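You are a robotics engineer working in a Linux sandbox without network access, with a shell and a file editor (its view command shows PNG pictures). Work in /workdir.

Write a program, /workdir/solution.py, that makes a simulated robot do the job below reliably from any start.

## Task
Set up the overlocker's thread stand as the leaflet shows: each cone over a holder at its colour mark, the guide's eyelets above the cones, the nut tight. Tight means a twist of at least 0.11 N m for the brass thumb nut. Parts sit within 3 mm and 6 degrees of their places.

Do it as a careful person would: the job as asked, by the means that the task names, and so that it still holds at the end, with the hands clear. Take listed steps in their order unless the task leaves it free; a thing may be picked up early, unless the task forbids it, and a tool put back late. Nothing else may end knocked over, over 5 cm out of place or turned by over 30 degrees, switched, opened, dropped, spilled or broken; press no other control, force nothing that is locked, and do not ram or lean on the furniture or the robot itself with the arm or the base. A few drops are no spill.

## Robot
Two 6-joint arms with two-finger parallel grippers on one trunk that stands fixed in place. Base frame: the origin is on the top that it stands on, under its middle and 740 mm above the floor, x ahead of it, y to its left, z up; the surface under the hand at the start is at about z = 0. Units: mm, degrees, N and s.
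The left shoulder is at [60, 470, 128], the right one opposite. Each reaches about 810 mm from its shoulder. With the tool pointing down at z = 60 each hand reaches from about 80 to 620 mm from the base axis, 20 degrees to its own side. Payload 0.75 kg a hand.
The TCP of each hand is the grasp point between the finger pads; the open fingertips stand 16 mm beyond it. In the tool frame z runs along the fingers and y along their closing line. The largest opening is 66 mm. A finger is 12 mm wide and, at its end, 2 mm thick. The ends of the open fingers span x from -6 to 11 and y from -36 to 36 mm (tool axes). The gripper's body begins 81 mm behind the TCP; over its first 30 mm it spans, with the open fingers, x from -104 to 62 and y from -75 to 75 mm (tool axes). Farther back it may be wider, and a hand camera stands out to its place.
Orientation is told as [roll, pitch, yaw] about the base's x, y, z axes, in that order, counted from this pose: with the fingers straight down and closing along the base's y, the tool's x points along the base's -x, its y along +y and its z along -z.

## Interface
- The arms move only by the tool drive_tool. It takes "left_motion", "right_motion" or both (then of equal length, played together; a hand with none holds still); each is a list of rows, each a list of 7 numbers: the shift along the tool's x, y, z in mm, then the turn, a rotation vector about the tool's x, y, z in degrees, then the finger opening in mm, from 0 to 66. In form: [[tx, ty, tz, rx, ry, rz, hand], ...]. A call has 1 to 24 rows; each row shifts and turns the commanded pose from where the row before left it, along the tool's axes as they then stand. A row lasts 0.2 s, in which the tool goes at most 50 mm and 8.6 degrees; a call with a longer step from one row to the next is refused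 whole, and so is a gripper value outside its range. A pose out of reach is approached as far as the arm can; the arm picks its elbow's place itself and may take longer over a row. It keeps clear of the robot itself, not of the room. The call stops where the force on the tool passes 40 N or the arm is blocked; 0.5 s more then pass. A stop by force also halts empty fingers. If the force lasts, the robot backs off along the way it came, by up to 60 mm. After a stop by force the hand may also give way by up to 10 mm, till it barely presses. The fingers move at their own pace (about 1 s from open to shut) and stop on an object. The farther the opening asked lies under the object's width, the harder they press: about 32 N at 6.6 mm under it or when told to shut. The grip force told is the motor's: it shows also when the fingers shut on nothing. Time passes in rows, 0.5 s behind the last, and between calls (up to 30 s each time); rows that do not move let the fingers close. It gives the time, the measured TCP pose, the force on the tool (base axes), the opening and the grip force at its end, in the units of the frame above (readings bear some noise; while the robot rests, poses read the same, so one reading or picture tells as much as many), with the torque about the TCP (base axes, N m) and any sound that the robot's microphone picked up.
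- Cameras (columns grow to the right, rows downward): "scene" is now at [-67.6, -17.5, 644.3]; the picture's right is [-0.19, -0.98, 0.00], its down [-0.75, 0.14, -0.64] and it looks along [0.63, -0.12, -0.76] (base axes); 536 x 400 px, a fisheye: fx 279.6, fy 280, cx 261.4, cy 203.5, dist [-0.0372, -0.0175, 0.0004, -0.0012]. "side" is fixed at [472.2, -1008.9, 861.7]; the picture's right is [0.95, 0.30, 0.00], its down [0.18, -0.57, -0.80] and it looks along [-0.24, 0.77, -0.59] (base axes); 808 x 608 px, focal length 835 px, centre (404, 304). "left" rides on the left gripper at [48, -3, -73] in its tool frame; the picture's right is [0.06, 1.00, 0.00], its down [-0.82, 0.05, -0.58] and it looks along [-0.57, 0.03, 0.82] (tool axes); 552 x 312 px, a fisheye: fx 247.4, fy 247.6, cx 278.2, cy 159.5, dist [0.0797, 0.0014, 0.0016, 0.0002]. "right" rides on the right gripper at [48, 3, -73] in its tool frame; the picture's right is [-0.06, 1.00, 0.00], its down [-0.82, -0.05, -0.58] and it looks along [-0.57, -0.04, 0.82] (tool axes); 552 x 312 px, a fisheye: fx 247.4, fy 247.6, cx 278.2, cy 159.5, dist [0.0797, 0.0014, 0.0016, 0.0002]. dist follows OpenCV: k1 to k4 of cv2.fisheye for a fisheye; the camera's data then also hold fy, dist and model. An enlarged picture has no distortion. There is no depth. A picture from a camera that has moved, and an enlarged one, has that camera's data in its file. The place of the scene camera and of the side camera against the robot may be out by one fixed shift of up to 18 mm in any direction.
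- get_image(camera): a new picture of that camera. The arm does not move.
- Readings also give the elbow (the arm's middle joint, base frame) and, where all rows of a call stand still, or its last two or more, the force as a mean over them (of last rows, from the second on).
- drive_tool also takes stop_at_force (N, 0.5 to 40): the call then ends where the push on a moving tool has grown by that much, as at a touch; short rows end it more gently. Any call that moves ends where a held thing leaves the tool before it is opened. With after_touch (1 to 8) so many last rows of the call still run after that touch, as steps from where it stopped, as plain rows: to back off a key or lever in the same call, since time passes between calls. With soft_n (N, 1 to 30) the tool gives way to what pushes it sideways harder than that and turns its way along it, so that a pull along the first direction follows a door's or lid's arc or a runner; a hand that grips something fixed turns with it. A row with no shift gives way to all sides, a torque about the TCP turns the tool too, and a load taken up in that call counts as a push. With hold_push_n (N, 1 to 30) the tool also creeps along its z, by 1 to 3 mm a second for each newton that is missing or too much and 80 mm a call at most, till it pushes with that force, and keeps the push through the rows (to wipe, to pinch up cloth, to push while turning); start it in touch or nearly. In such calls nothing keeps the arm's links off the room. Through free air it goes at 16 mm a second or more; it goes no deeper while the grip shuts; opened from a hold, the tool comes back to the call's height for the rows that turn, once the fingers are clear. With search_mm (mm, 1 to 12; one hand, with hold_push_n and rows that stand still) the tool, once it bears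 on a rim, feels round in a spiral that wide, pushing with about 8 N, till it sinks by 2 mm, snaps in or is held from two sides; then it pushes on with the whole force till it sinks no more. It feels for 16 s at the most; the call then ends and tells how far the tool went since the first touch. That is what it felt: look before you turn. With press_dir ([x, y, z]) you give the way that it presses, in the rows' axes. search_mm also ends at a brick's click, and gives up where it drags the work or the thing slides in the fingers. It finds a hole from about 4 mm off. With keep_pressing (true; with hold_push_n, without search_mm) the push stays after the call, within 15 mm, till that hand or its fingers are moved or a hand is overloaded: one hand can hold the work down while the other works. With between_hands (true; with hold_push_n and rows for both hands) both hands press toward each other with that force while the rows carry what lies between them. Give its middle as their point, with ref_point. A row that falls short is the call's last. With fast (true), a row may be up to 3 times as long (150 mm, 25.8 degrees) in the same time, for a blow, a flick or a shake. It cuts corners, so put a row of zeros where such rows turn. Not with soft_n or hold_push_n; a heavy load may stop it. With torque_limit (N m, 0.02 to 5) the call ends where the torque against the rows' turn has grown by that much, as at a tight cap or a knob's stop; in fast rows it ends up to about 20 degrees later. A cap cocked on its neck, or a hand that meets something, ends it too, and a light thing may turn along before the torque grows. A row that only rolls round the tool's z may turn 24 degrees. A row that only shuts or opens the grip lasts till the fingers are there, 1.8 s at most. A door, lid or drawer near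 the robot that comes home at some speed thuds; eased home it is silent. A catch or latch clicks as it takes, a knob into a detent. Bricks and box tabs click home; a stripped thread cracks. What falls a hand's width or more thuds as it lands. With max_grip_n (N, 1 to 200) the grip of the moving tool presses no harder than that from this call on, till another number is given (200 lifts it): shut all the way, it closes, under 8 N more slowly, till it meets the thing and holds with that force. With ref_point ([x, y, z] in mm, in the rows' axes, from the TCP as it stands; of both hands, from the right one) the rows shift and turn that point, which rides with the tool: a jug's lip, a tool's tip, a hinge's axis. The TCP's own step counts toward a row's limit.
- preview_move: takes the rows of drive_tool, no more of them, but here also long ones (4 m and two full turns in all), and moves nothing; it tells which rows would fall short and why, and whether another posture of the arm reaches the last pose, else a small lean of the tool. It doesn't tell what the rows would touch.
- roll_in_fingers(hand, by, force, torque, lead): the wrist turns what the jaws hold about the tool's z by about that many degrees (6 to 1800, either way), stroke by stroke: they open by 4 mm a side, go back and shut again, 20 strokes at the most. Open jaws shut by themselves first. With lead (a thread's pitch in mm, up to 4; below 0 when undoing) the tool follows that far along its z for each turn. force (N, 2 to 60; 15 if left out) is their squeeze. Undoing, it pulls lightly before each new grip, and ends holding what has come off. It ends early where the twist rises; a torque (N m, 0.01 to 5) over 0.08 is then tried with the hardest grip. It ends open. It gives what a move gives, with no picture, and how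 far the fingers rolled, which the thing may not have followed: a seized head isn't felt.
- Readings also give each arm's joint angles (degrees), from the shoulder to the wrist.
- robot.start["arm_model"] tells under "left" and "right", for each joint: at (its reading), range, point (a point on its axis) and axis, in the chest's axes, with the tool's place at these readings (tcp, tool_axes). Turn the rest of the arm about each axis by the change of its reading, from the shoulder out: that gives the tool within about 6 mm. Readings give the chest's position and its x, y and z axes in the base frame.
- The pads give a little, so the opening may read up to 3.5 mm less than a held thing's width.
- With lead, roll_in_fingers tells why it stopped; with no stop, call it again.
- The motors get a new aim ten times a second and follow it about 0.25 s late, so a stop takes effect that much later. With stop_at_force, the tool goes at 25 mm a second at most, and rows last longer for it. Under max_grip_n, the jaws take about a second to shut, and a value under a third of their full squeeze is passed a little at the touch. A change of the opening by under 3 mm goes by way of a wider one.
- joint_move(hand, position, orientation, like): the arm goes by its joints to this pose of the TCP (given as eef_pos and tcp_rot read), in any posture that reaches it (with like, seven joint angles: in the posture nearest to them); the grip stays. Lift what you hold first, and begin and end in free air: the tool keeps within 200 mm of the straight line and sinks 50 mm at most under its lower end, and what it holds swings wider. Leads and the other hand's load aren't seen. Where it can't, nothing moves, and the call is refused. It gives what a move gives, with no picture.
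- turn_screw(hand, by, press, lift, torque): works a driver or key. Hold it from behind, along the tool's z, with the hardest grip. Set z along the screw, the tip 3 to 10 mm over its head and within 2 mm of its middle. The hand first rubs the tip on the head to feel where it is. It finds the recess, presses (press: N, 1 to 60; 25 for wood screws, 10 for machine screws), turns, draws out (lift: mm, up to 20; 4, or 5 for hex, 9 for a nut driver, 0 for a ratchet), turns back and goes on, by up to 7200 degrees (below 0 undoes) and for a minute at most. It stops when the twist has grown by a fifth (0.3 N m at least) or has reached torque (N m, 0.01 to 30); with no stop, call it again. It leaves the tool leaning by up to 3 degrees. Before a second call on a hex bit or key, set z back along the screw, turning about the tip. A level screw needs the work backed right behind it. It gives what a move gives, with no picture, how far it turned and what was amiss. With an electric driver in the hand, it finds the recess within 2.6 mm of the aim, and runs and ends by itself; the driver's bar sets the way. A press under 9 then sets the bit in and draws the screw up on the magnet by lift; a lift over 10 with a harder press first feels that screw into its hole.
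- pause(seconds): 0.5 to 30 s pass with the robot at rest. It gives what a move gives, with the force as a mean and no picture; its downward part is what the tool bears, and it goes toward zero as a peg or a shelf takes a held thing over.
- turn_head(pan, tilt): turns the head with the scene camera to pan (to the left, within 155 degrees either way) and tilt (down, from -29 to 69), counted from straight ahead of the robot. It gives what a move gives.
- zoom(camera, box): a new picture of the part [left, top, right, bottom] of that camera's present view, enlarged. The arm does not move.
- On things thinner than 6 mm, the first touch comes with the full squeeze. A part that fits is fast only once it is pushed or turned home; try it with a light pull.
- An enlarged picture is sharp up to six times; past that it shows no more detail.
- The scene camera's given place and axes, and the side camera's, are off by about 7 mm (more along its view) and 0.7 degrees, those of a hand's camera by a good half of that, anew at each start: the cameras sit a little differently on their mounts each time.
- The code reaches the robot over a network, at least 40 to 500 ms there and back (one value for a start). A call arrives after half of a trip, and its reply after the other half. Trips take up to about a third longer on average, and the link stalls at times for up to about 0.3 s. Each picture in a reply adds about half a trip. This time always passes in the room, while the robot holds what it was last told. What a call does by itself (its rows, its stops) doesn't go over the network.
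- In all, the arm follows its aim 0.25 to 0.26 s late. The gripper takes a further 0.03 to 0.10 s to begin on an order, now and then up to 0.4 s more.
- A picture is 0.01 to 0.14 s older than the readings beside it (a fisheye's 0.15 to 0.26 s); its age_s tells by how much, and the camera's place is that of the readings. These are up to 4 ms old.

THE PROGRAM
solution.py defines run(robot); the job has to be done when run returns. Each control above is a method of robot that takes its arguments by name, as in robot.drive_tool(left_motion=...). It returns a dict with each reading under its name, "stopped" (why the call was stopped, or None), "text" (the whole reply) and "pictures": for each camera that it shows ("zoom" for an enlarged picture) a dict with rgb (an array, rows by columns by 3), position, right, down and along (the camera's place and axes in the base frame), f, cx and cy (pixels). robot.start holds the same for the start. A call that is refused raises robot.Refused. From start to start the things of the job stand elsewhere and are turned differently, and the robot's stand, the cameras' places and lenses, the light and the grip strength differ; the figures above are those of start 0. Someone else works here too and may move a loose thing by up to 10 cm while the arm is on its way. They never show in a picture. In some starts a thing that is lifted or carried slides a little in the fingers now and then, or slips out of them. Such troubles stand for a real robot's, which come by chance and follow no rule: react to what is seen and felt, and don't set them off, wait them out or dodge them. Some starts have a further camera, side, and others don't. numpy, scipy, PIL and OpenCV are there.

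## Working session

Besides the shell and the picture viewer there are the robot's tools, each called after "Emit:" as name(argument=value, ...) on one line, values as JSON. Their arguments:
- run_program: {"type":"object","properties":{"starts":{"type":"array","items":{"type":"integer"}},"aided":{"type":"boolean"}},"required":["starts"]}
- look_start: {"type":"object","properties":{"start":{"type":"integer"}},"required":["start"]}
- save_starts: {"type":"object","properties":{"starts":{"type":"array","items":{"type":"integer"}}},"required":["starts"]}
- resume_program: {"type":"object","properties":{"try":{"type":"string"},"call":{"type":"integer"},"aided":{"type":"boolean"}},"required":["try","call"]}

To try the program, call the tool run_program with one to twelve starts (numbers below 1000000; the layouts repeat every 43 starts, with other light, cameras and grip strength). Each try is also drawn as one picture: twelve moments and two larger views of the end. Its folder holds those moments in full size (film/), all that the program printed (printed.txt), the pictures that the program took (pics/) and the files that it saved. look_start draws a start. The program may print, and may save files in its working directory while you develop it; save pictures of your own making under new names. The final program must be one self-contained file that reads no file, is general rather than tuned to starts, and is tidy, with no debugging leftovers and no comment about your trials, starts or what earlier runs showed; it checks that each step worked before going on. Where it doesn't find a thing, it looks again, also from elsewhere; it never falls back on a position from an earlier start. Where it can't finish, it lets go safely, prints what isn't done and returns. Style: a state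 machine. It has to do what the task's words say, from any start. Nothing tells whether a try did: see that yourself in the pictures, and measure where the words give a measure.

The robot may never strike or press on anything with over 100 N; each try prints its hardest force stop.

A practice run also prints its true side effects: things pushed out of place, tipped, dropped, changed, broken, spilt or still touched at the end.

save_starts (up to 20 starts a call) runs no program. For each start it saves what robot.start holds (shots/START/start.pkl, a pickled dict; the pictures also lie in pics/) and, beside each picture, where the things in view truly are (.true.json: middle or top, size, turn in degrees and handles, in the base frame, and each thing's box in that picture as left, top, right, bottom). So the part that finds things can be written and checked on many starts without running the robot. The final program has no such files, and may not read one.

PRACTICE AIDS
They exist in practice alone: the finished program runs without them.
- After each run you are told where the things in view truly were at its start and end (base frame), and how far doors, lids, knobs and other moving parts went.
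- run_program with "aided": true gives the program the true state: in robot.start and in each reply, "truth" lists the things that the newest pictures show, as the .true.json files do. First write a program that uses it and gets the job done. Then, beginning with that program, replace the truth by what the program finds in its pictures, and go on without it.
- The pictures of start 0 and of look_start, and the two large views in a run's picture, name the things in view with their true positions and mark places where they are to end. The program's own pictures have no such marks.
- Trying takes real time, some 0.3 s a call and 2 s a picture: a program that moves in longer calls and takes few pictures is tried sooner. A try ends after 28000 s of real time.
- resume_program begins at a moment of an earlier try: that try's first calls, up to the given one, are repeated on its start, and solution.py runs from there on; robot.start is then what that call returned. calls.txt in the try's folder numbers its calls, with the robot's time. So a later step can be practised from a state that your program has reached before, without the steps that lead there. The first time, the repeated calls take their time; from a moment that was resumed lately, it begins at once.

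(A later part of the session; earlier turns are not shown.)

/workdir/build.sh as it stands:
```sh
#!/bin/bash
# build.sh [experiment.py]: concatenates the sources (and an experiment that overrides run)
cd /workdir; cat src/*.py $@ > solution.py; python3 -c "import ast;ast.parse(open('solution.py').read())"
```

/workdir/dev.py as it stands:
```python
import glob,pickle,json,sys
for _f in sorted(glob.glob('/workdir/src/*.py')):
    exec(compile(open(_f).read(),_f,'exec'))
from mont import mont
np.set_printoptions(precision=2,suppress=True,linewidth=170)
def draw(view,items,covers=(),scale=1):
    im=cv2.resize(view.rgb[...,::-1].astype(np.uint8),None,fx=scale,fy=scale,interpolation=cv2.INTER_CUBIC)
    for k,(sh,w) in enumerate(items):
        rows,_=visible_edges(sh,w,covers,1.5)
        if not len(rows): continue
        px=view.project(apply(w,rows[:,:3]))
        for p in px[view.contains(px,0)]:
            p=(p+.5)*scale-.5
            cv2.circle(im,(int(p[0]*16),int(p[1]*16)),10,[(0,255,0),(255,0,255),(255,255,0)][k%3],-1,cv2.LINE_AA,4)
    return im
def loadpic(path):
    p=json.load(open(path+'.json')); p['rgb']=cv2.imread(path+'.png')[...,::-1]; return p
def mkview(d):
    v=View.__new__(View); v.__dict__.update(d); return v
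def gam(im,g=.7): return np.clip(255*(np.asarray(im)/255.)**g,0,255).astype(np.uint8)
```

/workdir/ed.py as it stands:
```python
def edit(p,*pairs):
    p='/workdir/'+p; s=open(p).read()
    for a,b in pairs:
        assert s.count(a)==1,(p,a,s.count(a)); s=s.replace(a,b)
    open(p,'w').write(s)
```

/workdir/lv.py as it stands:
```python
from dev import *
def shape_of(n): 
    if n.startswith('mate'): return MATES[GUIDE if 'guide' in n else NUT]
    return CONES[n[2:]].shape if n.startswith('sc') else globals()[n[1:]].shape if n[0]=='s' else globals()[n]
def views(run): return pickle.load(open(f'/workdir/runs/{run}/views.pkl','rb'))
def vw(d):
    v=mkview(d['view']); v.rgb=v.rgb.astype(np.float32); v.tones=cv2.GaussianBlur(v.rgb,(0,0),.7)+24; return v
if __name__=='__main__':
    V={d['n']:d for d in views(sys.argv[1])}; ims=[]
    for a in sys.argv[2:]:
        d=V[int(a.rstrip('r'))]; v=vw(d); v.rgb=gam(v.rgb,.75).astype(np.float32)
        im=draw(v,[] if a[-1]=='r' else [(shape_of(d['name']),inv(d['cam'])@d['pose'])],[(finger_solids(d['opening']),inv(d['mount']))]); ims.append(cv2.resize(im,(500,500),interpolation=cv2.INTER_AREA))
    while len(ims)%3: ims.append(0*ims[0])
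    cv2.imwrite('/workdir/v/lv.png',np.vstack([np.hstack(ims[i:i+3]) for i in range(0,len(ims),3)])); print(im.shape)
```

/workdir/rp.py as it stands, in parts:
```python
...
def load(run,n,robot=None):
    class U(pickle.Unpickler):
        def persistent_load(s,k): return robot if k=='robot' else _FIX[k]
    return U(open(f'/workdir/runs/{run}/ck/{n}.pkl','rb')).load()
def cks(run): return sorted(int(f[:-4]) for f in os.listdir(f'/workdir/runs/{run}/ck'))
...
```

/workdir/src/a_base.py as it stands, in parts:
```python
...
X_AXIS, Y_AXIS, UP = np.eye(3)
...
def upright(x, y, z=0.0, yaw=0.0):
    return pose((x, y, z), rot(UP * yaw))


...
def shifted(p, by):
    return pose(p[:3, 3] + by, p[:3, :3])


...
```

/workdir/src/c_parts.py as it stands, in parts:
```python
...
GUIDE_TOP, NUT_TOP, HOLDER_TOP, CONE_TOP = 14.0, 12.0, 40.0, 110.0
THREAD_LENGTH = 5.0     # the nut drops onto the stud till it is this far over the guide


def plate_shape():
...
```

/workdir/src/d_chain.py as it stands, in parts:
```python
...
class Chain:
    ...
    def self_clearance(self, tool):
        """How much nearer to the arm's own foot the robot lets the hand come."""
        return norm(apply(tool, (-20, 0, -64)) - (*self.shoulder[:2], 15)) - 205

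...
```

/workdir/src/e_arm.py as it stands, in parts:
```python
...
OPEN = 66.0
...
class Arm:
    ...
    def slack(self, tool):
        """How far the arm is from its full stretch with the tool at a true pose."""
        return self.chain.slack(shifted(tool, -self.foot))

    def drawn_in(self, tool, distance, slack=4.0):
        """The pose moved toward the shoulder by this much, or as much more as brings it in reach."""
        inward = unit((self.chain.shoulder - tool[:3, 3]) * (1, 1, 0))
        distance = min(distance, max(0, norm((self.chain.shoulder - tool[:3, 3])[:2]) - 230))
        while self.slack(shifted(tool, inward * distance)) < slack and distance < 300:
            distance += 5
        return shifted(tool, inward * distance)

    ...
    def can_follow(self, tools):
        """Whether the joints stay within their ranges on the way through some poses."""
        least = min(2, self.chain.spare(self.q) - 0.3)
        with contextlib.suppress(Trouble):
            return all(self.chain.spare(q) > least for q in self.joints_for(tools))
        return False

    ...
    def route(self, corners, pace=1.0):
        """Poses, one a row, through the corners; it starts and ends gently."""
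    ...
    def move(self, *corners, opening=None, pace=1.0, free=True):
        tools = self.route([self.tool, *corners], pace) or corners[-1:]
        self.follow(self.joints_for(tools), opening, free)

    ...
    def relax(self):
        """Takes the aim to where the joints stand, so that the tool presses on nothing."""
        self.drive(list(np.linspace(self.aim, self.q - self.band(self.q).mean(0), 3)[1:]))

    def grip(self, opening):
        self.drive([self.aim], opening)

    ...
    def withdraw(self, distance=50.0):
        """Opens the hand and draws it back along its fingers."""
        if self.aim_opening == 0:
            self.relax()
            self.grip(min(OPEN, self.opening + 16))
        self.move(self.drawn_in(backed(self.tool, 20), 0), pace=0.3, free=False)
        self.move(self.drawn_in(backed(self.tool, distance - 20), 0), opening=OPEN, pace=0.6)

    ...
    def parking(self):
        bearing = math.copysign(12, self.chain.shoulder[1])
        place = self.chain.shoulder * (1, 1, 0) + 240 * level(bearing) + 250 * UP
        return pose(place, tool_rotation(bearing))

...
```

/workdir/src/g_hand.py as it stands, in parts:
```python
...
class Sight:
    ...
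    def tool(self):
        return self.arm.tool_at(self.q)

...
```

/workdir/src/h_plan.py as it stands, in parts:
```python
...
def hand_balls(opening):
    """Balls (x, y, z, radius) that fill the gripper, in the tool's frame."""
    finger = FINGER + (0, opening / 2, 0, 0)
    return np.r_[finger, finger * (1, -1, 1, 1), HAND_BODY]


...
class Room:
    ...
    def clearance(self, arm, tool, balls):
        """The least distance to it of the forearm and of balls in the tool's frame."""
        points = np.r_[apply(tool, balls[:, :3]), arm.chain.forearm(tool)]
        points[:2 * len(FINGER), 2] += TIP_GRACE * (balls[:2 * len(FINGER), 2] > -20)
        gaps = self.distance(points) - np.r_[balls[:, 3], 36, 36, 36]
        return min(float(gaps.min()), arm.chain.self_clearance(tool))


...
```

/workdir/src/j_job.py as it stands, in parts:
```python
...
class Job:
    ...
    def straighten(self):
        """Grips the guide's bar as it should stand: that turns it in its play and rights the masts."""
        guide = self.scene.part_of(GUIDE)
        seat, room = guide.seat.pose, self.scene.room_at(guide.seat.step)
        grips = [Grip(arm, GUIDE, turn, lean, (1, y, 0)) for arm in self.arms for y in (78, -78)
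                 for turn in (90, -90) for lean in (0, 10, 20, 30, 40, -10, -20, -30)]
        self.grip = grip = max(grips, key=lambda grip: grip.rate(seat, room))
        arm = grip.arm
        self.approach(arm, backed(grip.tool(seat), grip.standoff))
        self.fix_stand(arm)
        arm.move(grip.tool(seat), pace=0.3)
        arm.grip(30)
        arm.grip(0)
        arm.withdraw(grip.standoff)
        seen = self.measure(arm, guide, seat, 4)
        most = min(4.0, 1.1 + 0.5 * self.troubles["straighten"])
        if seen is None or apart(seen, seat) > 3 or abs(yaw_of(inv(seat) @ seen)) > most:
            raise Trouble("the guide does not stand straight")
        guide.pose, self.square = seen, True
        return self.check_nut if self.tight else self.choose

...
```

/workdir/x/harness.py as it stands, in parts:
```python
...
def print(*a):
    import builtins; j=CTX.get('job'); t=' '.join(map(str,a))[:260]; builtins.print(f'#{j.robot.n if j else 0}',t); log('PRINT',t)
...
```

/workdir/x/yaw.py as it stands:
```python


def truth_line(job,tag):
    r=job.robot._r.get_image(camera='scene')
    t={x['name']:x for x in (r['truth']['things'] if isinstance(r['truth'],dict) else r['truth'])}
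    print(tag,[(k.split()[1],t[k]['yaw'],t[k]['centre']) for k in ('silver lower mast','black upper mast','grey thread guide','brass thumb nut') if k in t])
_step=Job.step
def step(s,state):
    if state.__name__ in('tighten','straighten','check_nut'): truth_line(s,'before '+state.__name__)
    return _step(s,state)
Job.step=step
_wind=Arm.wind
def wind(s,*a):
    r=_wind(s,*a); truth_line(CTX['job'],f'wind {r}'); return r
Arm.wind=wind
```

```bash
cd /workdir && python3 - <<'E'
from ed import edit
edit('src/c_parts.py',
('''THREAD_LENGTH = 5.0     # the nut drops onto the stud till it is this far over the guide
''','''THREAD_LENGTH = 5.0     # the nut drops onto the stud till it is this far over the guide
GUIDE_PLAY = 5.0        # degrees by which the loose guide turns either way on the upper mast
'''))
edit('src/j_job.py',
('''        """Grips the guide's bar as it should stand: that turns it in its play and rights the masts."""
''','''        """Grips the guide's bar as it should stand: that turns it and rights the masts.

        While it is loose it is first turned too far by its play, so that the masts come along."""
'''),
('''        arm.move(grip.tool(seat), pace=0.3)
        arm.grip(30)
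        arm.grip(0)
        arm.withdraw(grip.standoff)
''','''        for angle in (0,) if self.tight else (GUIDE_PLAY, 0):
            arm.grip(OPEN)
            arm.move(grip.tool(seat @ upright(0, 0, 0, angle)), pace=0.3)
            arm.grip(30)
            arm.grip(0)
            arm.relax()
        arm.withdraw(grip.standoff)
'''))
E
./build.sh x/harness.py x/yaw.py
```

```text
(no output)
```

Emit:
resume_program(try="047_start140", call=657, aided=true)

```text
start 140: the program ran to its end; ended at 1319 s after 86 calls; force stops 0; side effects: none; picture: runs/049_start140/film.png
truly, at the start (base frame, mm): white cone holder middle [245.0, 255.0, 20.0], turned -166.0 degrees; white cone holder middle [44.0, 268.0, 20.0], turned -79.0 degrees; white cone holder middle [330.0, 282.0, 20.0], turned -116.0 degrees; white cone holder middle [334.0, 360.0, 20.0], turned -130.0 degrees; yellow thread cone middle [433.0, -393.0, 55.0], turned -40.0 degrees; teal thread cone middle [139.0, -150.0, 55.0], turned -64.0 degrees; black thread cone middle [324.0, -370.0, 55.0], turned 140.0 degrees; red thread cone middle [413.0, -257.0, 55.0], turned -146.0 degrees; silver lower mast middle [440.0, 335.0, 59.0], turned -90.0 degrees; black upper mast middle [440.0, 265.0, 53.0], turned -90.0 degrees; grey thread guide middle [442.0, -41.0, 7.0], turned -94.0 degrees; brass thumb nut middle [419.0, 185.0, 6.0], turned 9.0 degrees; leaflet middle [630.0, -78.0, 133.0], turned -93.0 degrees
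truly, at the end (base frame, mm): white cone holder middle [295.0, 39.0, 36.0], turned -39.0 degrees; yellow thread cone middle [295.0, 118.0, 71.0], turned 16.0 degrees; teal thread cone middle [294.0, 39.0, 71.0], turned -77.0 degrees; black thread cone middle [295.0, -37.0, 71.0], turned 180.0 degrees; red thread cone middle [294.0, -117.0, 71.0], turned -119.0 degrees; silver lower mast middle [355.0, 0.0, 71.0], turned -90.0 degrees; black upper mast middle [355.0, 0.0, 155.0], turned -89.0 degrees; grey thread guide middle [326.0, 0.0, 183.0], turned -90.0 degrees; brass thumb nut middle [355.0, 0.0, 196.0], turned -35.0 degrees
#657 before straighten [('lower', -93.0, [355.0, 0.0, 71.0]), ('upper', -97.0, [355.0, 0.0, 155.0]), ('thread', -99.0, [326.0, 5.0, 183.0]), ('thumb', 27.0, [355.0, 0.0, 197.0])]
#677 before tighten [('lower', -92.0, [355.0, 0.0, 71.0]), ('upper', -90.0, [355.0, 0.0, 155.0]), ('thread', -90.0, [326.0, 0.0, 183.0]), ('thumb', 34.0, [355.0, 0.0, 197.0])]
#685 wind False [('lower', -93.0, [355.0, 0.0, 71.0]), ('upper', -98.0, [355.0, -1.0, 155.0]), ('thread', -98.0, [326.0, 3.0, 183.0]), ('thumb', -78.0, [355.0, -1.0, 197.0])]
#690 wind False [('lower', -93.0, [355.0, 0.0, 71.0]), ('upper', -98.0, [355.0, -1.0, 155.0]), ('thread', -98.0, [326.0, 2.0, 183.0]), ('thumb', 171.0, [355.0, -2.0, 196.0])]
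#695 wind False [('lower', -93.0, [355.0, 0.0, 71.0]), ('upper', -98.0, [355.0, 0.0, 155.0]), ('thread', -98.0, [326.0, 4.0, 183.0]), ('thumb', 63.0, [355.0, -1.0, 196.0])]
#700 wind False [('lower', -94.0, [355.0, 0.0, 71.0]), ('upper', -102.0, [356.0, -1.0, 155.0]), ('thread', -103.0, [327.0, 6.0, 183.0]), ('thumb', -42.0, [356.0, -1.0, 196.0])]
#705 wind True [('lower', -93.0, [355.0, 1.0, 71.0]), ('upper', -99.0, [355.0, 1.0, 156.0]), ('thread', -100.0, [326.0, 6.0, 183.0]), ('thumb', -45.0, [354.0, 1.0, 196.0])]
#710 wind True [('lower', -94.0, [355.0, 1.0, 71.0]), ('upper', -101.0, [355.0, 2.0, 155.0]), ('thread', -102.0, [326.0, 8.0, 183.0]), ('thumb', -47.0, [355.0, 2.0, 196.0])]
#715 before straighten [('lower', -90.0, [355.0, 0.0, 71.0]), ('upper', -86.0, [355.0, 0.0, 155.0]), ('thread', -87.0, [326.0, -1.0, 183.0]), ('thumb', -33.0, [355.0, 0.0, 196.0])]
#730 before check_nut [('lower', -90.0, [355.0, 0.0, 71.0]), ('upper', -89.0, [355.0, 0.0, 155.0]), ('thread', -90.0, [326.0, 0.0, 183.0]), ('thumb', -35.0, [355.0, 0.0, 196.0])]
#733 The thread stand is set up.
#733 end t1319 calls 733 seated 12 troubles {}
```

```bash
cd /workdir && awk 'length>105' src/*.py; ./build.sh x/harness.py
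```

```text
(no output)
```

Emit:
run_program(starts=[154,155,156,157,158,172,173,174,175,176,177,178])

```text
start 154: the program ran to its end; ended at 1114 s after 682 calls; force stops 0; side effects: none; picture: runs/050_start154/film.png
truly, at the start (base frame, mm): white cone holder middle [134.0, 184.0, 20.0], turned 1.0 degrees; white cone holder middle [131.0, 306.0, 20.0], turned 72.0 degrees; white cone holder middle [302.0, 313.0, 20.0], turned -20.0 degrees; white cone holder middle [227.0, 466.0, 20.0], turned 42.0 degrees; yellow thread cone middle [394.0, -294.0, 55.0], turned 97.0 degrees; teal thread cone middle [139.0, -206.0, 55.0], turned -147.0 degrees; black thread cone middle [5.0, -264.0, 55.0], turned -175.0 degrees; red thread cone middle [248.0, -227.0, 55.0], turned 175.0 degrees; silver lower mast middle [390.0, 385.0, 59.0], turned -90.0 degrees; black upper mast middle [390.0, 315.0, 53.0], turned -90.0 degrees; grey thread guide middle [406.0, -4.0, 7.0], turned -89.0 degrees; brass thumb nut middle [404.0, 239.0, 6.0], turned -87.0 degrees
truly, at the end (base frame, mm): white cone holder middle [245.0, -67.0, 36.0], turned 7.0 degrees; white cone holder middle [244.0, 89.0, 36.0], turned 75.0 degrees; white cone holder middle [244.0, 11.0, 36.0], turned -67.0 degrees; white cone holder middle [245.0, 167.0, 36.0], turned -14.0 degrees; yellow thread cone middle [246.0, 168.0, 71.0], turned 142.0 degrees; teal thread cone middle [245.0, 88.0, 71.0], turned -147.0 degrees; black thread cone middle [244.0, 11.0, 71.0], turned 146.0 degrees; red thread cone middle [244.0, -68.0, 71.0], turned -169.0 degrees; silver lower mast middle [305.0, 50.0, 71.0], turned -91.0 degrees; black upper mast middle [305.0, 50.0,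 155.0], turned -88.0 degrees; grey thread guide middle [276.0, 50.0, 183.0], turned -90.0 degrees; brass thumb nut middle [305.0, 50.0, 196.0], turned -136.0 degrees
#682 The thread stand is set up.
#682 end t1114 calls 682 seated 12 troubles {}

start 155: the program ran to its end; ended at 1109 s after 665 calls; force stops 0; side effects: none; picture: runs/050_start155/film.png
truly, at the start (base frame, mm): white cone holder middle [138.0, 238.0, 20.0], turned 176.0 degrees; white cone holder middle [211.0, 375.0, 20.0], turned -57.0 degrees; white cone holder middle [364.0, 158.0, 20.0], turned 10.0 degrees; white cone holder middle [220.0, 214.0, 20.0], turned -176.0 degrees; yellow thread cone middle [388.0, -421.0, 55.0], turned 145.0 degrees; teal thread cone middle [73.0, -102.0, 55.0], turned -135.0 degrees; black thread cone middle [0.0, -294.0, 55.0], turned 133.0 degrees; red thread cone middle [369.0, -323.0, 55.0], turned 92.0 degrees; silver lower mast middle [340.0, 335.0, 59.0], turned -90.0 degrees; black upper mast middle [340.0, 265.0, 53.0], turned -90.0 degrees; grey thread guide middle [339.0, -119.0, 7.0], turned -90.0 degrees; brass thumb nut middle [396.0, 60.0, 6.0], turned -48.0 degrees; leaflet middle [541.0, 19.0, 133.0], turned -86.0 degrees
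truly, at the end (base frame, mm): white cone holder middle [195.0, 40.0, 36.0], turned 175.0 degrees; white cone holder middle [195.0, 117.0, 36.0], turned -79.0 degrees; white cone holder middle [195.0, -117.0, 36.0], turned -6.0 degrees; white cone holder middle [195.0, -40.0, 36.0], turned 153.0 degrees; yellow thread cone middle [196.0, 117.0, 71.0], turned -145.0 degrees; teal thread cone middle [195.0, 39.0, 71.0], turned -150.0 degrees; black thread cone middle [195.0, -39.0, 71.0], turned 97.0 degrees; red thread cone middle [195.0, -117.0, 71.0], turned 139.0 degrees; silver lower mast middle [255.0, 0.0, 71.0], turned -93.0 degrees; black upper mast middle [255.0, 0.0, 155.0], turned -90.0 degrees; grey thread guide middle [225.0, -1.0, 183.0], turned -90.0 degrees; brass thumb nut middle [255.0, 0.0, 196.0], turned -84.0 degrees
#665 The thread stand is set up.
#665 end t1109 calls 665 seated 12 troubles {}

start 156: the program ran to its end; ended at 1316 s after 832 calls; force stops 0; side effects: none; picture: runs/050_start156/film.png
truly, at the start (base frame, mm): white cone holder middle [232.0, 241.0, 20.0], turned -141.0 degrees; white cone holder middle [149.0, 342.0, 20.0], turned -160.0 degrees; white cone holder middle [431.0, 165.0, 20.0], turned -153.0 degrees; white cone holder middle [333.0, 310.0, 20.0], turned 0.0 degrees; yellow thread cone middle [448.0, -336.0, 55.0], turned 8.0 degrees; teal thread cone middle [144.0, -236.0, 55.0], turned -165.0 degrees; black thread cone middle [356.0, -375.0, 55.0], turned 63.0 degrees; red thread cone middle [305.0, -251.0, 55.0], turned 38.0 degrees; silver lower mast middle [440.0, 335.0, 59.0], turned -90.0 degrees; black upper mast middle [440.0, 265.0, 53.0], turned -90.0 degrees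; grey thread guide middle [458.0, -93.0, 7.0], turned -90.0 degrees; brass thumb nut middle [450.0, 102.0, 6.0], turned 24.0 degrees; leaflet middle [651.0, -23.0, 133.0], turned -84.0 degrees
truly, at the end (base frame, mm): white cone holder middle [295.0, 39.0, 36.0], turned -148.0 degrees; white cone holder middle [294.0, 117.0, 36.0], turned -160.0 degrees; white cone holder middle [295.0, -39.0, 36.0], turned -162.0 degrees; white cone holder middle [295.0, -117.0, 36.0], turned -41.0 degrees; yellow thread cone middle [294.0, 117.0, 71.0], turned 72.0 degrees; teal thread cone middle [295.0, 38.0, 71.0], turned -173.0 degrees; black thread cone middle [294.0, -39.0, 71.0], turned 112.0 degrees; red thread cone middle [295.0, -118.0, 71.0], turned 53.0 degrees; silver lower mast middle [355.0, 0.0, 71.0], turned -92.0 degrees; black upper mast middle [355.0, 0.0, 155.0], turned -88.0 degrees; grey thread guide middle [325.0, 0.0, 183.0], turned -90.0 degrees; brass thumb nut middle [355.0, 0.0, 196.0], turned 17.0 degrees
#69 fetch: the holder is not where it was
#616 carry: the left arm has no free way to [352. -19. 238.]
#832 The thread stand is set up.
#832 end t1316 calls 832 seated 12 troubles {'fetch': 1, 'carry': 1}

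start 157: the program ran to its end; ended at 1405 s after 732 calls; force stops 0; side effects: none; picture: runs/050_start157/film.png
truly, at the start (base frame, mm): white cone holder middle [192.0, 236.0, 20.0], turned 7.0 degrees; white cone holder middle [199.0, 407.0, 20.0], turned 46.0 degrees; white cone holder middle [363.0, 242.0, 20.0], turned 127.0 degrees; white cone holder middle [329.0, 340.0, 20.0], turned 73.0 degrees; yellow thread cone middle [287.0, -352.0, 55.0], turned 102.0 degrees; teal thread cone middle [105.0, -82.0, 55.0], turned 86.0 degrees; black thread cone middle [66.0, -292.0, 55.0], turned -49.0 degrees; red thread cone middle [338.0, -271.0, 55.0], turned 2.0 degrees; silver lower mast middle [440.0, 335.0, 59.0], turned -90.0 degrees; black upper mast middle [440.0, 265.0, 53.0], turned -90.0 degrees; grey thread guide middle [449.0, -56.0, 7.0], turned 107.0 degrees; brass thumb nut middle [476.0, 145.0, 6.0], turned -111.0 degrees
truly, at the end (base frame, mm): white cone holder middle [295.0, -39.0, 36.0], turned 16.0 degrees; white cone holder middle [296.0, 117.0, 36.0], turned 82.0 degrees; white cone holder middle [295.0, -117.0, 36.0], turned 92.0 degrees; white cone holder middle [295.0, 39.0, 36.0], turned 52.0 degrees; yellow thread cone middle [296.0, 117.0, 71.0], turned 142.0 degrees; teal thread cone middle [294.0, 41.0, 71.0], turned 110.0 degrees; black thread cone middle [295.0, -40.0, 71.0], turned -76.0 degrees; red thread cone middle [294.0, -117.0, 71.0], turned 22.0 degrees; silver lower mast middle [355.0, 0.0, 71.0], turned -92.0 degrees; black upper mast middle [355.0, 0.0, 155.0], turned -90.0 degrees; grey thread guide middle [326.0, 0.0, 183.0], turned -90.0 degrees; brass thumb nut middle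 [355.0, 0.0, 196.0], turned -167.0 degrees
#157 fetch: the holder is not where it was
#732 The thread stand is set up.
#732 end t1404 calls 732 seated 12 troubles {'fetch': 1}

start 158: the program ran to its end; ended at 2016 s after 1041 calls; force stops 0; side effects: none; picture: runs/050_start158/film.png
truly, at the start (base frame, mm): white cone holder middle [152.0, 146.0, 20.0], turned -106.0 degrees; white cone holder middle [221.0, 267.0, 20.0], turned 155.0 degrees; white cone holder middle [358.0, 200.0, 20.0], turned -51.0 degrees; white cone holder middle [302.0, 403.0, 20.0], turned -7.0 degrees; yellow thread cone middle [334.0, -412.0, 55.0], turned -94.0 degrees; teal thread cone middle [171.0, -92.0, 55.0], turned 176.0 degrees; black thread cone middle [218.0, -428.0, 55.0], turned 100.0 degrees; red thread cone middle [426.0, -346.0, 55.0], turned 123.0 degrees; silver lower mast middle [440.0, 285.0, 59.0], turned -90.0 degrees; black upper mast middle [440.0, 215.0, 53.0], turned -90.0 degrees; grey thread guide middle [442.0, -82.0, 7.0], turned -90.0 degrees; brass thumb nut middle [425.0, 151.0, 6.0], turned 12.0 degrees; leaflet middle [653.0, -12.0, 133.0], turned -87.0 degrees
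truly, at the end (base frame, mm): white cone holder middle [295.0, -167.0, 36.0], turned -134.0 degrees; white cone holder middle [295.0, -89.0, 36.0], turned 135.0 degrees; white cone holder middle [296.0, 67.0, 36.0], turned -79.0 degrees; white cone holder middle [295.0, -11.0, 36.0], turned -109.0 degrees; yellow thread cone middle [296.0, 68.0, 71.0], turned -41.0 degrees; teal thread cone middle [295.0, -11.0, 71.0], turned -32.0 degrees; black thread cone middle [295.0, -90.0, 71.0], turned 141.0 degrees; red thread cone middle [295.0, -167.0, 71.0], turned 159.0 degrees; silver lower mast middle [355.0, -50.0, 71.0], turned -93.0 degrees; black upper mast middle [355.0, -50.0, 155.0], turned -97.0 degrees; grey thread guide middle [326.0, -43.0, 183.0], turned -102.0 degrees; brass thumb nut middle [356.0, -50.0, 196.0], turned -144.0 degrees; leaflet middle [653.0, -12.0, 133.0], turned -87.0 degrees
#112 fetch: the holder is not where it was
#239 carry: stopped in row 9 (left hand): the held thing left the tool; the commanded pose is now the measured one
#343 carry: stopped in row 10 (right hand): the held thing left the tool; the commanded pose is now the measured one
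#1041 end t2016 calls 1041 seated 12 troubles {'fetch': 1, 'carry': 2}

start 172: the program ran to its end; ended at 1165 s after 718 calls; force stops 0; side effects: none; picture: runs/050_start172/film.png
truly, at the start (base frame, mm): white cone holder middle [166.0, 143.0, 20.0], turned 92.0 degrees; white cone holder middle [210.0, 284.0, 20.0], turned -92.0 degrees; white cone holder middle [354.0, 215.0, 20.0], turned -85.0 degrees; white cone holder middle [317.0, 311.0, 20.0], turned 98.0 degrees; yellow thread cone middle [282.0, -354.0, 55.0], turned 110.0 degrees; teal thread cone middle [144.0, -153.0, 55.0], turned 39.0 degrees; black thread cone middle [141.0, -313.0, 55.0], turned -139.0 degrees; red thread cone middle [386.0, -236.0, 55.0], turned -101.0 degrees; silver lower mast middle [440.0, 335.0, 59.0], turned -90.0 degrees; black upper mast middle [440.0, 265.0, 53.0], turned -90.0 degrees; grey thread guide middle [469.0, -50.0, 7.0], turned -95.0 degrees; brass thumb nut middle [391.0, 53.0, 6.0], turned -176.0 degrees; leaflet middle [640.0, -93.0, 133.0], turned -91.0 degrees
truly, at the end (base frame, mm): white cone holder middle [295.0, -117.0, 36.0], turned 69.0 degrees; white cone holder middle [295.0, 39.0, 36.0], turned -103.0 degrees; white cone holder middle [295.0, -39.0, 36.0], turned -94.0 degrees; white cone holder middle [295.0, 117.0, 36.0], turned 73.0 degrees; yellow thread cone middle [293.0, 117.0, 71.0], turned 169.0 degrees; teal thread cone middle [295.0, 39.0, 71.0], turned 28.0 degrees; black thread cone middle [295.0, -40.0, 71.0], turned -139.0 degrees; red thread cone middle [294.0, -118.0, 71.0], turned -80.0 degrees; silver lower mast middle [355.0, 0.0, 71.0], turned -92.0 degrees; black upper mast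 middle [355.0, 0.0, 155.0], turned -89.0 degrees; grey thread guide middle [326.0, 0.0, 183.0], turned -90.0 degrees; brass thumb nut middle [355.0, 0.0, 196.0], turned 98.0 degrees
#244 fetch: the yellow cone is not where it was
#718 The thread stand is set up.
#718 end t1164 calls 718 seated 12 troubles {'fetch': 1}

start 173: the program ran to its end; ended at 1263 s after 722 calls; force stops 0; side effects: none; picture: runs/050_start173/film.png
truly, at the start (base frame, mm): white cone holder middle [99.0, 261.0, 20.0], turned 93.0 degrees; white cone holder middle [198.0, 223.0, 20.0], turned -167.0 degrees; white cone holder middle [320.0, 272.0, 20.0], turned -85.0 degrees; white cone holder middle [240.0, 372.0, 20.0], turned -118.0 degrees; yellow thread cone middle [454.0, -283.0, 55.0], turned 62.0 degrees; teal thread cone middle [167.0, -191.0, 55.0], turned 147.0 degrees; black thread cone middle [369.0, -370.0, 55.0], turned -81.0 degrees; red thread cone middle [264.0, -243.0, 55.0], turned -79.0 degrees; silver lower mast middle [440.0, 335.0, 59.0], turned -90.0 degrees; black upper mast middle [440.0, 265.0, 53.0], turned -90.0 degrees; grey thread guide middle [452.0, -13.0, 7.0], turned -95.0 degrees; brass thumb nut middle [432.0, 188.0, 6.0], turned 20.0 degrees; leaflet middle [651.0, 73.0, 133.0], turned -86.0 degrees
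truly, at the end (base frame, mm): white cone holder middle [295.0, 39.0, 36.0], turned 110.0 degrees; white cone holder middle [295.0, -117.0, 36.0], turned -177.0 degrees; white cone holder middle [294.0, -39.0, 36.0], turned -98.0 degrees; white cone holder middle [295.0, 117.0, 36.0], turned -145.0 degrees; yellow thread cone middle [294.0, 116.0, 71.0], turned 105.0 degrees; teal thread cone middle [294.0, 38.0, 71.0], turned 142.0 degrees; black thread cone middle [293.0, -40.0, 71.0], turned -47.0 degrees; red thread cone middle [295.0, -118.0, 71.0], turned -70.0 degrees; silver lower mast middle [355.0, 0.0, 71.0], turned -89.0 degrees; black upper mast middle [355.0, 0.0, 155.0], turned -90.0 degrees; grey thread guide middle [326.0, 0.0, 183.0], turned -90.0 degrees; brass thumb nut middle [355.0, 0.0, 196.0], turned -19.0 degrees
#300 fetch: the black cone is not where it was
#722 The thread stand is set up.
#722 end t1263 calls 722 seated 12 troubles {'fetch': 1}

start 174: the program ran to its end; ended at 1411 s after 761 calls; force stops 0; side effects: none; picture: runs/050_start174/film.png
truly, at the start (base frame, mm): white cone holder middle [308.0, 127.0, 20.0], turned 177.0 degrees; white cone holder middle [311.0, 236.0, 20.0], turned -169.0 degrees; white cone holder middle [385.0, 115.0, 20.0], turned -101.0 degrees; white cone holder middle [402.0, 332.0, 20.0], turned 72.0 degrees; yellow thread cone middle [466.0, -409.0, 55.0], turned 97.0 degrees; teal thread cone middle [147.0, -311.0, 55.0], turned -99.0 degrees; black thread cone middle [357.0, -503.0, 55.0], turned -59.0 degrees; red thread cone middle [293.0, -350.0, 55.0], turned 40.0 degrees; silver lower mast middle [440.0, 235.0, 59.0], turned -90.0 degrees; black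 upper mast middle [440.0, 165.0, 53.0], turned -90.0 degrees; grey thread guide middle [473.0, -158.0, 7.0], turned -91.0 degrees; brass thumb nut middle [457.0, 63.0, 6.0], turned 88.0 degrees; leaflet middle [640.0, -15.0, 133.0], turned -93.0 degrees
truly, at the end (base frame, mm): white cone holder middle [295.0, -216.0, 36.0], turned 143.0 degrees; white cone holder middle [295.0, -139.0, 36.0], turned 166.0 degrees; white cone holder middle [295.0, 18.0, 36.0], turned -166.0 degrees; white cone holder middle [295.0, -61.0, 36.0], turned 29.0 degrees; yellow thread cone middle [294.0, 18.0, 71.0], turned 156.0 degrees; teal thread cone middle [294.0, -62.0, 71.0], turned -93.0 degrees; black thread cone middle [294.0, -138.0, 71.0], turned 1.0 degrees; red thread cone middle [295.0, -218.0, 71.0], turned 61.0 degrees; silver lower mast middle [355.0, -100.0, 71.0], turned -90.0 degrees; black upper mast middle [355.0, -100.0, 155.0], turned -89.0 degrees; grey thread guide middle [326.0, -101.0, 183.0], turned -90.0 degrees; brass thumb nut middle [355.0, -100.0, 196.0], turned 8.0 degrees
#761 The thread stand is set up.
#761 end t1411 calls 761 seated 12 troubles {}

start 175: the program ran to its end; ended at 1164 s after 704 calls; force stops 0; side effects: none; picture: runs/050_start175/film.png
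truly, at the start (base frame, mm): white cone holder middle [121.0, 232.0, 20.0], turned -30.0 degrees; white cone holder middle [157.0, 352.0, 20.0], turned 176.0 degrees; white cone holder middle [201.0, 169.0, 20.0], turned -170.0 degrees; white cone holder middle [206.0, 282.0, 20.0], turned -157.0 degrees; yellow thread cone middle [259.0, -465.0, 55.0], turned 140.0 degrees; teal thread cone middle [12.0, -240.0, 55.0], turned 51.0 degrees; black thread cone middle [100.0, -329.0, 55.0], turned -101.0 degrees; red thread cone middle [230.0, -327.0, 55.0], turned -64.0 degrees; silver lower mast middle [290.0, 285.0, 59.0], turned -90.0 degrees; black upper mast middle [290.0, 215.0, 53.0], turned -90.0 degrees; grey thread guide middle [285.0, -95.0, 7.0], turned -87.0 degrees; brass thumb nut middle [263.0, 118.0, 6.0], turned 81.0 degrees; leaflet middle [486.0, -110.0, 133.0], turned -93.0 degrees
truly, at the end (base frame, mm): white cone holder middle [145.0, -89.0, 36.0], turned -34.0 degrees; white cone holder middle [145.0, 67.0, 36.0], turned -105.0 degrees; white cone holder middle [145.0, -166.0, 36.0], turned -174.0 degrees; white cone holder middle [145.0, -11.0, 36.0], turned 173.0 degrees; yellow thread cone middle [146.0, 66.0, 71.0], turned -139.0 degrees; teal thread cone middle [145.0, -12.0, 71.0], turned 30.0 degrees; black thread cone middle [145.0, -90.0, 71.0], turned -128.0 degrees; red thread cone middle [145.0, -168.0, 71.0], turned -29.0 degrees; silver lower mast middle [205.0, -50.0, 71.0], turned -91.0 degrees; black upper mast middle [205.0, -50.0, 155.0], turned -88.0 degrees; grey thread guide middle [176.0, -51.0, 183.0], turned -89.0 degrees; brass thumb nut middle [205.0, -50.0, 196.0], turned 76.0 degrees
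#704 The thread stand is set up.
#704 end t1164 calls 704 seated 12 troubles {}

start 176: the program ran to its end; ended at 1599 s after 840 calls; force stops 0; side effects: none; picture: runs/050_start176/film.png
truly, at the start (base frame, mm): white cone holder middle [144.0, 35.0, 20.0], turned 17.0 degrees; white cone holder middle [248.0, 172.0, 20.0], turned 102.0 degrees; white cone holder middle [317.0, 218.0, 20.0], turned -84.0 degrees; white cone holder middle [176.0, 261.0, 20.0], turned 51.0 degrees; yellow thread cone middle [401.0, -502.0, 55.0], turned 100.0 degrees; teal thread cone middle [83.0, -279.0, 55.0], turned -15.0 degrees; black thread cone middle [188.0, -397.0, 55.0], turned -64.0 degrees; red thread cone middle [257.0, -313.0, 55.0], turned 92.0 degrees; silver lower mast middle [440.0, 235.0, 59.0], turned -90.0 degrees; black upper mast middle [440.0, 165.0, 53.0], turned -90.0 degrees; grey thread guide middle [456.0, -125.0, 7.0], turned -106.0 degrees; brass thumb nut middle [414.0, 100.0, 6.0], turned -70.0 degrees; leaflet middle [663.0, -90.0, 133.0], turned -89.0 degrees
truly, at the end (base frame, mm): white cone holder middle [296.0, -217.0, 36.0], turned -19.0 degrees; white cone holder middle [295.0, -61.0, 36.0], turned 63.0 degrees; white cone holder middle [295.0, 18.0, 36.0], turned -88.0 degrees; white cone holder middle [295.0, -139.0, 36.0], turned 46.0 degrees; yellow thread cone middle [295.0, 17.0, 71.0], turned 172.0 degrees; teal thread cone middle [294.0, -63.0, 71.0], turned -35.0 degrees; black thread cone middle [295.0, -140.0, 71.0], turned -66.0 degrees; red thread cone middle [294.0, -218.0, 71.0], turned -179.0 degrees; silver lower mast middle [355.0, -100.0, 71.0], turned -89.0 degrees; black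 upper mast middle [355.0, -100.0, 155.0], turned -86.0 degrees; grey thread guide middle [325.0, -100.0, 183.0], turned -91.0 degrees; brass thumb nut middle [355.0, -100.0, 196.0], turned -116.0 degrees
#187 fetch: the holder is not where it was
#385 carry: stopped in row 9 (right hand): the held thing left the tool; the commanded pose is now the measured one
#840 The thread stand is set up.
#840 end t1599 calls 840 seated 12 troubles {'fetch': 1, 'carry': 1}

start 177: the program ran to its end; ended at 519 s after 297 calls; force stops 0; side effects: none; picture: runs/050_start177/film.png
truly, at the start (base frame, mm): white cone holder middle [113.0, 281.0, 20.0], turned 122.0 degrees; white cone holder middle [235.0, 441.0, 20.0], turned 15.0 degrees; white cone holder middle [240.0, 300.0, 20.0], turned -36.0 degrees; white cone holder middle [321.0, 328.0, 20.0], turned 135.0 degrees; yellow thread cone middle [390.0, -295.0, 55.0], turned -60.0 degrees; teal thread cone middle [166.0, -210.0, 55.0], turned -112.0 degrees; black thread cone middle [209.0, -383.0, 55.0], turned -53.0 degrees; red thread cone middle [272.0, -195.0, 55.0], turned 72.0 degrees; silver lower mast middle [440.0, 385.0, 59.0], turned -90.0 degrees; black upper mast middle [440.0, 315.0, 53.0], turned -90.0 degrees; grey thread guide middle [462.0, 9.0, 7.0], turned -86.0 degrees; brass thumb nut middle [431.0, 193.0, 6.0], turned -150.0 degrees; leaflet middle [638.0, 68.0, 133.0], turned -94.0 degrees
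truly, at the end (base frame, mm): white cone holder middle [296.0, 89.0, 36.0], turned 140.0 degrees; white cone holder middle [294.0, 167.0, 36.0], turned -29.0 degrees; white cone holder middle [295.0, -66.0, 36.0], turned -59.0 degrees; white cone holder middle [296.0, 11.0, 36.0], turned 67.0 degrees; yellow thread cone middle [173.0, 159.0, 55.0], turned -29.0 degrees; teal thread cone middle [166.0, -210.0, 55.0], turned -112.0 degrees; black thread cone middle [209.0, -383.0, 55.0], turned -53.0 degrees; red thread cone middle [272.0, -195.0, 55.0], turned 72.0 degrees; silver lower mast middle [440.0, 385.0, 59.0], turned -90.0 degrees; black upper mast middle [440.0, 315.0, 53.0], turned -90.0 degrees; grey thread guide middle [462.0, 9.0, 7.0], turned -86.0 degrees; brass thumb nut middle [431.0, 193.0, 6.0], turned -150.0 degrees
#245 align: the yellow cone does not sit well in the fingers
#265 survey: the right arm has no free way to [ 295. -520.  250.]
#269 survey: the right arm has no free way to [ 295. -520.  250.]
#273 survey: the right arm has no free way to [ 295. -520.  250.]
#277 survey: the right arm has no free way to [ 295. -520.  250.]
#281 survey: the right arm has no free way to [ 295. -520.  250.]
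#285 survey: the right arm has no free way to [ 295. -520.  250.]
#289 survey: the right arm has no free way to [ 295. -520.  250.]
#293 survey: the right arm has no free way to [ 295. -520.  250.]
#297 survey: the right arm has no free way to [ 295. -520.  250.]
#297 end t519 calls 297 seated 4 troubles {'align': 1, 'survey': 9}

start 178: the program ran to its end; ended at 1300 s after 719 calls; force stops 0; side effects: none; picture: runs/050_start178/film.png
truly, at the start (base frame, mm): white cone holder middle [110.0, 209.0, 20.0], turned -65.0 degrees; white cone holder middle [0.0, 239.0, 20.0], turned 159.0 degrees; white cone holder middle [216.0, 203.0, 20.0], turned -127.0 degrees; white cone holder middle [146.0, 316.0, 20.0], turned 58.0 degrees; yellow thread cone middle [427.0, -424.0, 55.0], turned -1.0 degrees; teal thread cone middle [84.0, -236.0, 55.0], turned 97.0 degrees; black thread cone middle [193.0, -458.0, 55.0], turned -98.0 degrees; red thread cone middle [202.0, -297.0, 55.0], turned -25.0 degrees; silver lower mast middle [340.0, 285.0, 59.0], turned -90.0 degrees; black upper mast middle [340.0, 215.0, 53.0], turned -90.0 degrees; grey thread guide middle [343.0, -92.0, 7.0], turned -86.0 degrees; brass thumb nut middle [346.0, 136.0, 6.0], turned -57.0 degrees; leaflet middle [528.0, 48.0, 133.0], turned -96.0 degrees
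truly, at the end (base frame, mm): white cone holder middle [195.0, -89.0, 36.0], turned -78.0 degrees; white cone holder middle [195.0, -10.0, 36.0], turned -172.0 degrees; white cone holder middle [195.0, -167.0, 36.0], turned -145.0 degrees; white cone holder middle [195.0, 67.0, 36.0], turned 46.0 degrees; yellow thread cone middle [194.0, 67.0, 71.0], turned 68.0 degrees; teal thread cone middle [194.0, -11.0, 71.0], turned 89.0 degrees; black thread cone middle [194.0, -89.0, 71.0], turned -64.0 degrees; red thread cone middle [194.0, -167.0, 71.0], turned -7.0 degrees; silver lower mast middle [255.0, -50.0, 71.0], turned -91.0 degrees; black upper mast middle [255.0, -50.0, 155.0], turned -89.0 degrees; grey thread guide middle [226.0, -50.0, 183.0], turned -90.0 degrees; brass thumb nut middle [255.0, -50.0, 196.0], turned -107.0 degrees
#719 The thread stand is set up.
#719 end t1300 calls 719 seated 12 troubles {}
```

```bash
cd /workdir; tail -3 runs/050_start158/log.txt | cut -c1-150; grep "^#" runs/050_start158/log.txt | tail -2; awk '/fetch cyellow/,/^#273/' runs/050_start177/log.txt | cut -c1-190; echo; awk '/^#6[0-2][0-9] /,/^#65[0-9] /' runs/050_start156/log.txt | grep "^#\|PRINT\|move" | cut -c1-170 | head -30
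```

```text
   move#1041 r 1 [348. -56. 259.] err [ 0.3  0.8 -1. ] slack 53 g 65.9
#1041 t2016 r2546 straighten
PRINT end t2016 calls 1041 seated 12 troubles {'fetch': 1, 'carry': 2}
#888 t1617 r2131 tighten
#1041 t2016 r2546 straighten
#220 t304 r624 fetch cyellow right lean 50 turn 76 from [ 383. -301.    0.] to [289. 161.  16.] 
   move#222 r 3 [ 348. -333.  128.] err [1.4 0.1 1.3] slack 376 g 66.0
   find#224 scyellow 0.99 n219 [ 0.44  0.95  1.36  0.08 -0.06 -1.01]
   move#225 r 2 [ 380. -304.  102.] err [-0.9 -0.8  0.4] slack 360 g 66.0
   creep False calls 12 [-0.05 -0.61  8.58] -> [ 0.99 -1.68  8.42]
   lower 8.4 [ 380.  -303.8   93.6] F [-4.6 -1.7  3.2] g 66.0
   move#240 r 1 [ 380. -303.  125.] err [-2.3 -0.6 -3.1] slack 346 g 42.6
#240 t335 r663 carry
   move#241 r 3 [285. 158. 182.] err [ 3.5 -5.1 -7.8] slack 38 g 42.1
#241 t350 r696 align
   find#243 scyellow 0.24 n60 [ 3.09  0.47 -5.83  1.33 -0.09  0.01]
   find#245 scyellow 0.25 n87 [11.36 25.11 -8.32 -0.02 -0.39  0.19]
PRINT align: the yellow cone does not sit well in the fingers
#245 t353 r704 recover
#248 t356 r708 set_aside
   move#249 r 1 [288. 153. 205.] err [-2.8 -0.3 -7.3] slack 29 g 42.1
#249 t358 r712 carry
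   move#250 r 3 [142. 145. 136.] err [-1.3  0.7 -1.8] slack 97 g 42.1
#250 t368 r733 align
   find#252 scyellow 0.29 n68 [ 1.83  3.99 -4.36  2.53 -0.76  0.03]
   find#254 scyellow 0.21 n81 [ 6.85 23.88  5.42 22.04 -6.06 -0.63]
   stand True [-0.24 -0.36 -0.55  0.12 -0.03  0.02]
#256 t372 r746 set_down
   move#257 r 1 [142. 146. 126.] err [ 1.9  0.1 -1.5] slack 108 g 42.1
   lower 6.0 [ 2.96  3.72 24.48  2.31 -0.26 -0.3 ] F [-0.2 -2.3  3.6] g 42.1
   lower 6.0 [ 2.95  4.08 16.69  1.93 -0.37  0.02] F [ 1.  -1.4  3.5] g 42.1
   lower 6.0 [ 2.2   2.32  9.5   1.2  -0.05 -0.13] F [-0.5 -6.5  6.2] g 42.1
   lower 6.0 [ 2.25  2.67  9.41  1.21 -0.12  0.1 ] F [ -0.1 -11.7   6.8] g 42.1
#261 t380 r758 release
   move#264 r 1 [137. 133. 114.] err [-1.7 -0.2  0.5] slack 119 g 58.2
   move#265 r 1 [125. 109. 138.] err [-3.3 -0.8  0.8] slack 137 g 66.0
#265 t386 r764 survey
PRINT survey: the right arm has no free way to [ 295. -520.  250.]
#265 t386 r778 recover
   move#268 r 1 [114.  93. 153.] err [-1.8  0.6 -0.5] slack 145 g 66.0
   move#269 r 1 [104.  73. 173.] err [-0.3  1.3 -0.9] slack 156 g 66.0
#269 t404 r791 survey
PRINT survey: the right arm has no free way to [ 295. -520.  250.]
#269 t404 r802 recover
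   move#272 r 1 [ 97.  58. 186.] err [-2.4 -0.8  0.5] slack 164 g 66.0
   move#273 r 1 [ 85.  37. 206.] err [-1.1 -0.4  0.7] slack 173 g 66.0
#273 t419 r816 survey

#605 t860 r1291 take_stock
#605 t860 r1291 choose
#605 t860 r1292 fetch NUT left lean 16 turn -105 from [450.  80.   0.] to [353. -20. 195.] 
   move#608 l 3 [451.  96.  72.] err [ 0.4  0.5 -3.1] slack 92 g 65.8
   move#611 l 2 [451.  81.  28.] err [ 1.2  0.1 -1.3] slack 94 g 45.8
   move#616 l 1 [448.  82.  51.] err [-0.2 -0.2 -2.4] slack 88 g 22.1
#616 t884 r1318 carry
PRINT carry: the left arm has no free way to [352. -19. 238.]
#616 t884 r1320 recover
#619 t889 r1326 set_aside
#619 t889 r1326 carry
   move#620 l 3 [469. 176.  39.] err [ 1.9 -0.3 -1.2] slack 158 g 22.1
#620 t895 r1333 align
#624 t898 r1340 set_down
   move#625 l 1 [471. 174.  31.] err [-0.5 -0.9 -0.4] slack 161 g 22.1
#628 t905 r1348 release
   move#631 l 1 [465. 178.  39.] err [ 1.2  0.9 -0.2] slack 161 g 37.9
   move#632 l 1 [458. 185.  73.] err [-0.1  1.1  0.1] slack 162 g 66.0
#632 t910 r1354 survey
   move#633 l 3 [295. 520. 250.] err [0.8 0.8 1.6] slack 205 g 66.0
#635 t916 r1359 take_stock
#635 t916 r1359 choose
#635 t916 r1360 fetch NUT left lean 16 turn -105 from [470. 175.   0.] to [353. -20. 195.] 
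   move#637 l 3 [457. 185.  72.] err [-0.8 -1.3  1.7] slack 163 g 66.0
   move#640 l 2 [470. 173.  28.] err [ 0.3 -1.2  0.2] slack 159 g 46.1
   move#647 l 1 [468. 173.  52.] err [ 0.6  0.2 -0.4] slack 150 g 22.1
#647 t935 r1375 carry
   move#648 l 3 [352. -19. 238.] err [-0.6 -0.8 -0.8] slack 20 g 22.1
#648 t943 r1387 align
#654 t948 r1398 insert
```

```bash
cd /workdir && python3 lv.py 050_start177 224 243 245 252 254 243r; cat > t82.py <<'E'
from rp import *
print(cks('050_start177'))
job,st=load('050_start177',265); arm=job.arms[1]
print(st,arm.tool,arm.q,arm.offsets,arm.foot,arm.chain.limits.T,arm.learnt_lag)
room=job.scene.room(); balls=hand_balls(66)
print('clear',room.clearance(arm,arm.tool,balls),arm.chain.self_clearance(arm.tool),room.clearance(arm,arm.parking(),balls))
start,goal=arm.tool,arm.parking()
for height,pull in itertools.product((155,195,255,315,395),(0,110,400)):
    corners=[arm.drawn_in(shifted(end,UP*max(0,height-end[2,3])),inward) for end,inward in ((start,pull),(goal,0))]+[goal]
    tools=arm.route([start]+corners,pace=.6)
    c=[room.clearance(arm,t,balls) for t in tools]; i=np.argmin(c)
    print(height,pull,len(tools),'minclear',round(c[i]),tools[i][:3,3].round(),'slack',round(min(arm.slack(t) for t in tools)),'follow',arm.can_follow(tools))
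E
python3 t82.py
```

```text
(552, 552, 3)
[62, 74, 99, 107, 119, 141, 149, 161, 180, 187, 198, 213, 220, 241, 245, 250, 265, 269, 273, 277, 281, 285, 289, 293, 297]
recover [[  0.12  -0.94   0.31 121.49]
 [ -0.71   0.13   0.69 107.75]
 [ -0.69  -0.31  -0.65 138.5 ]
 [  0.     0.     0.     1.  ]] [  89.32   22.56   89.88  137.79  -25.87 -152.38] [-0.6  -0.13  0.03  1.39 -0.93  1.54] [-10.66  -6.85   0.42] [[-175. -104.    2. -175. -105. -175.]
 [ 175.   70.  178.  175.  126.  175.]] [[-0.08  0.07 -0.15 -0.39  0.04  0.18]
 [ 0.01  0.11 -0.22 -0.15  0.22  0.58]]
clear 21.51434898376465 372.73297417718766 138.124755859375
155 0 44 minclear 22 [121. 108. 143.] slack 132 follow False
155 110 43 minclear 0 [116.  53. 147.] slack 143 follow False
155 400 50 minclear -1 [116.  52. 141.] slack 143 follow False
195 0 46 minclear 22 [121. 108. 145.] slack 117 follow False
195 110 44 minclear 4 [117.  61. 163.] slack 141 follow False
195 400 50 minclear 0 [116.  52. 147.] slack 143 follow False
255 0 53 minclear 22 [121. 108. 144.] slack 90 follow False
255 110 49 minclear 9 [116.  59. 190.] slack 140 follow False
255 400 54 minclear 3 [114.  38. 162.] slack 142 follow False
315 0 59 minclear 22 [121. 108. 144.] slack 58 follow False
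315 110 54 minclear 12 [117.  68. 203.] slack 137 follow False
315 400 58 minclear 3 [114.  41. 172.] slack 142 follow False
395 0 67 minclear 22 [121. 108. 145.] slack 8 follow False
395 110 62 minclear 17 [117.  64. 241.] slack 71 follow False
395 400 64 minclear 5 [117.  62. 172.] slack 77 follow False
```

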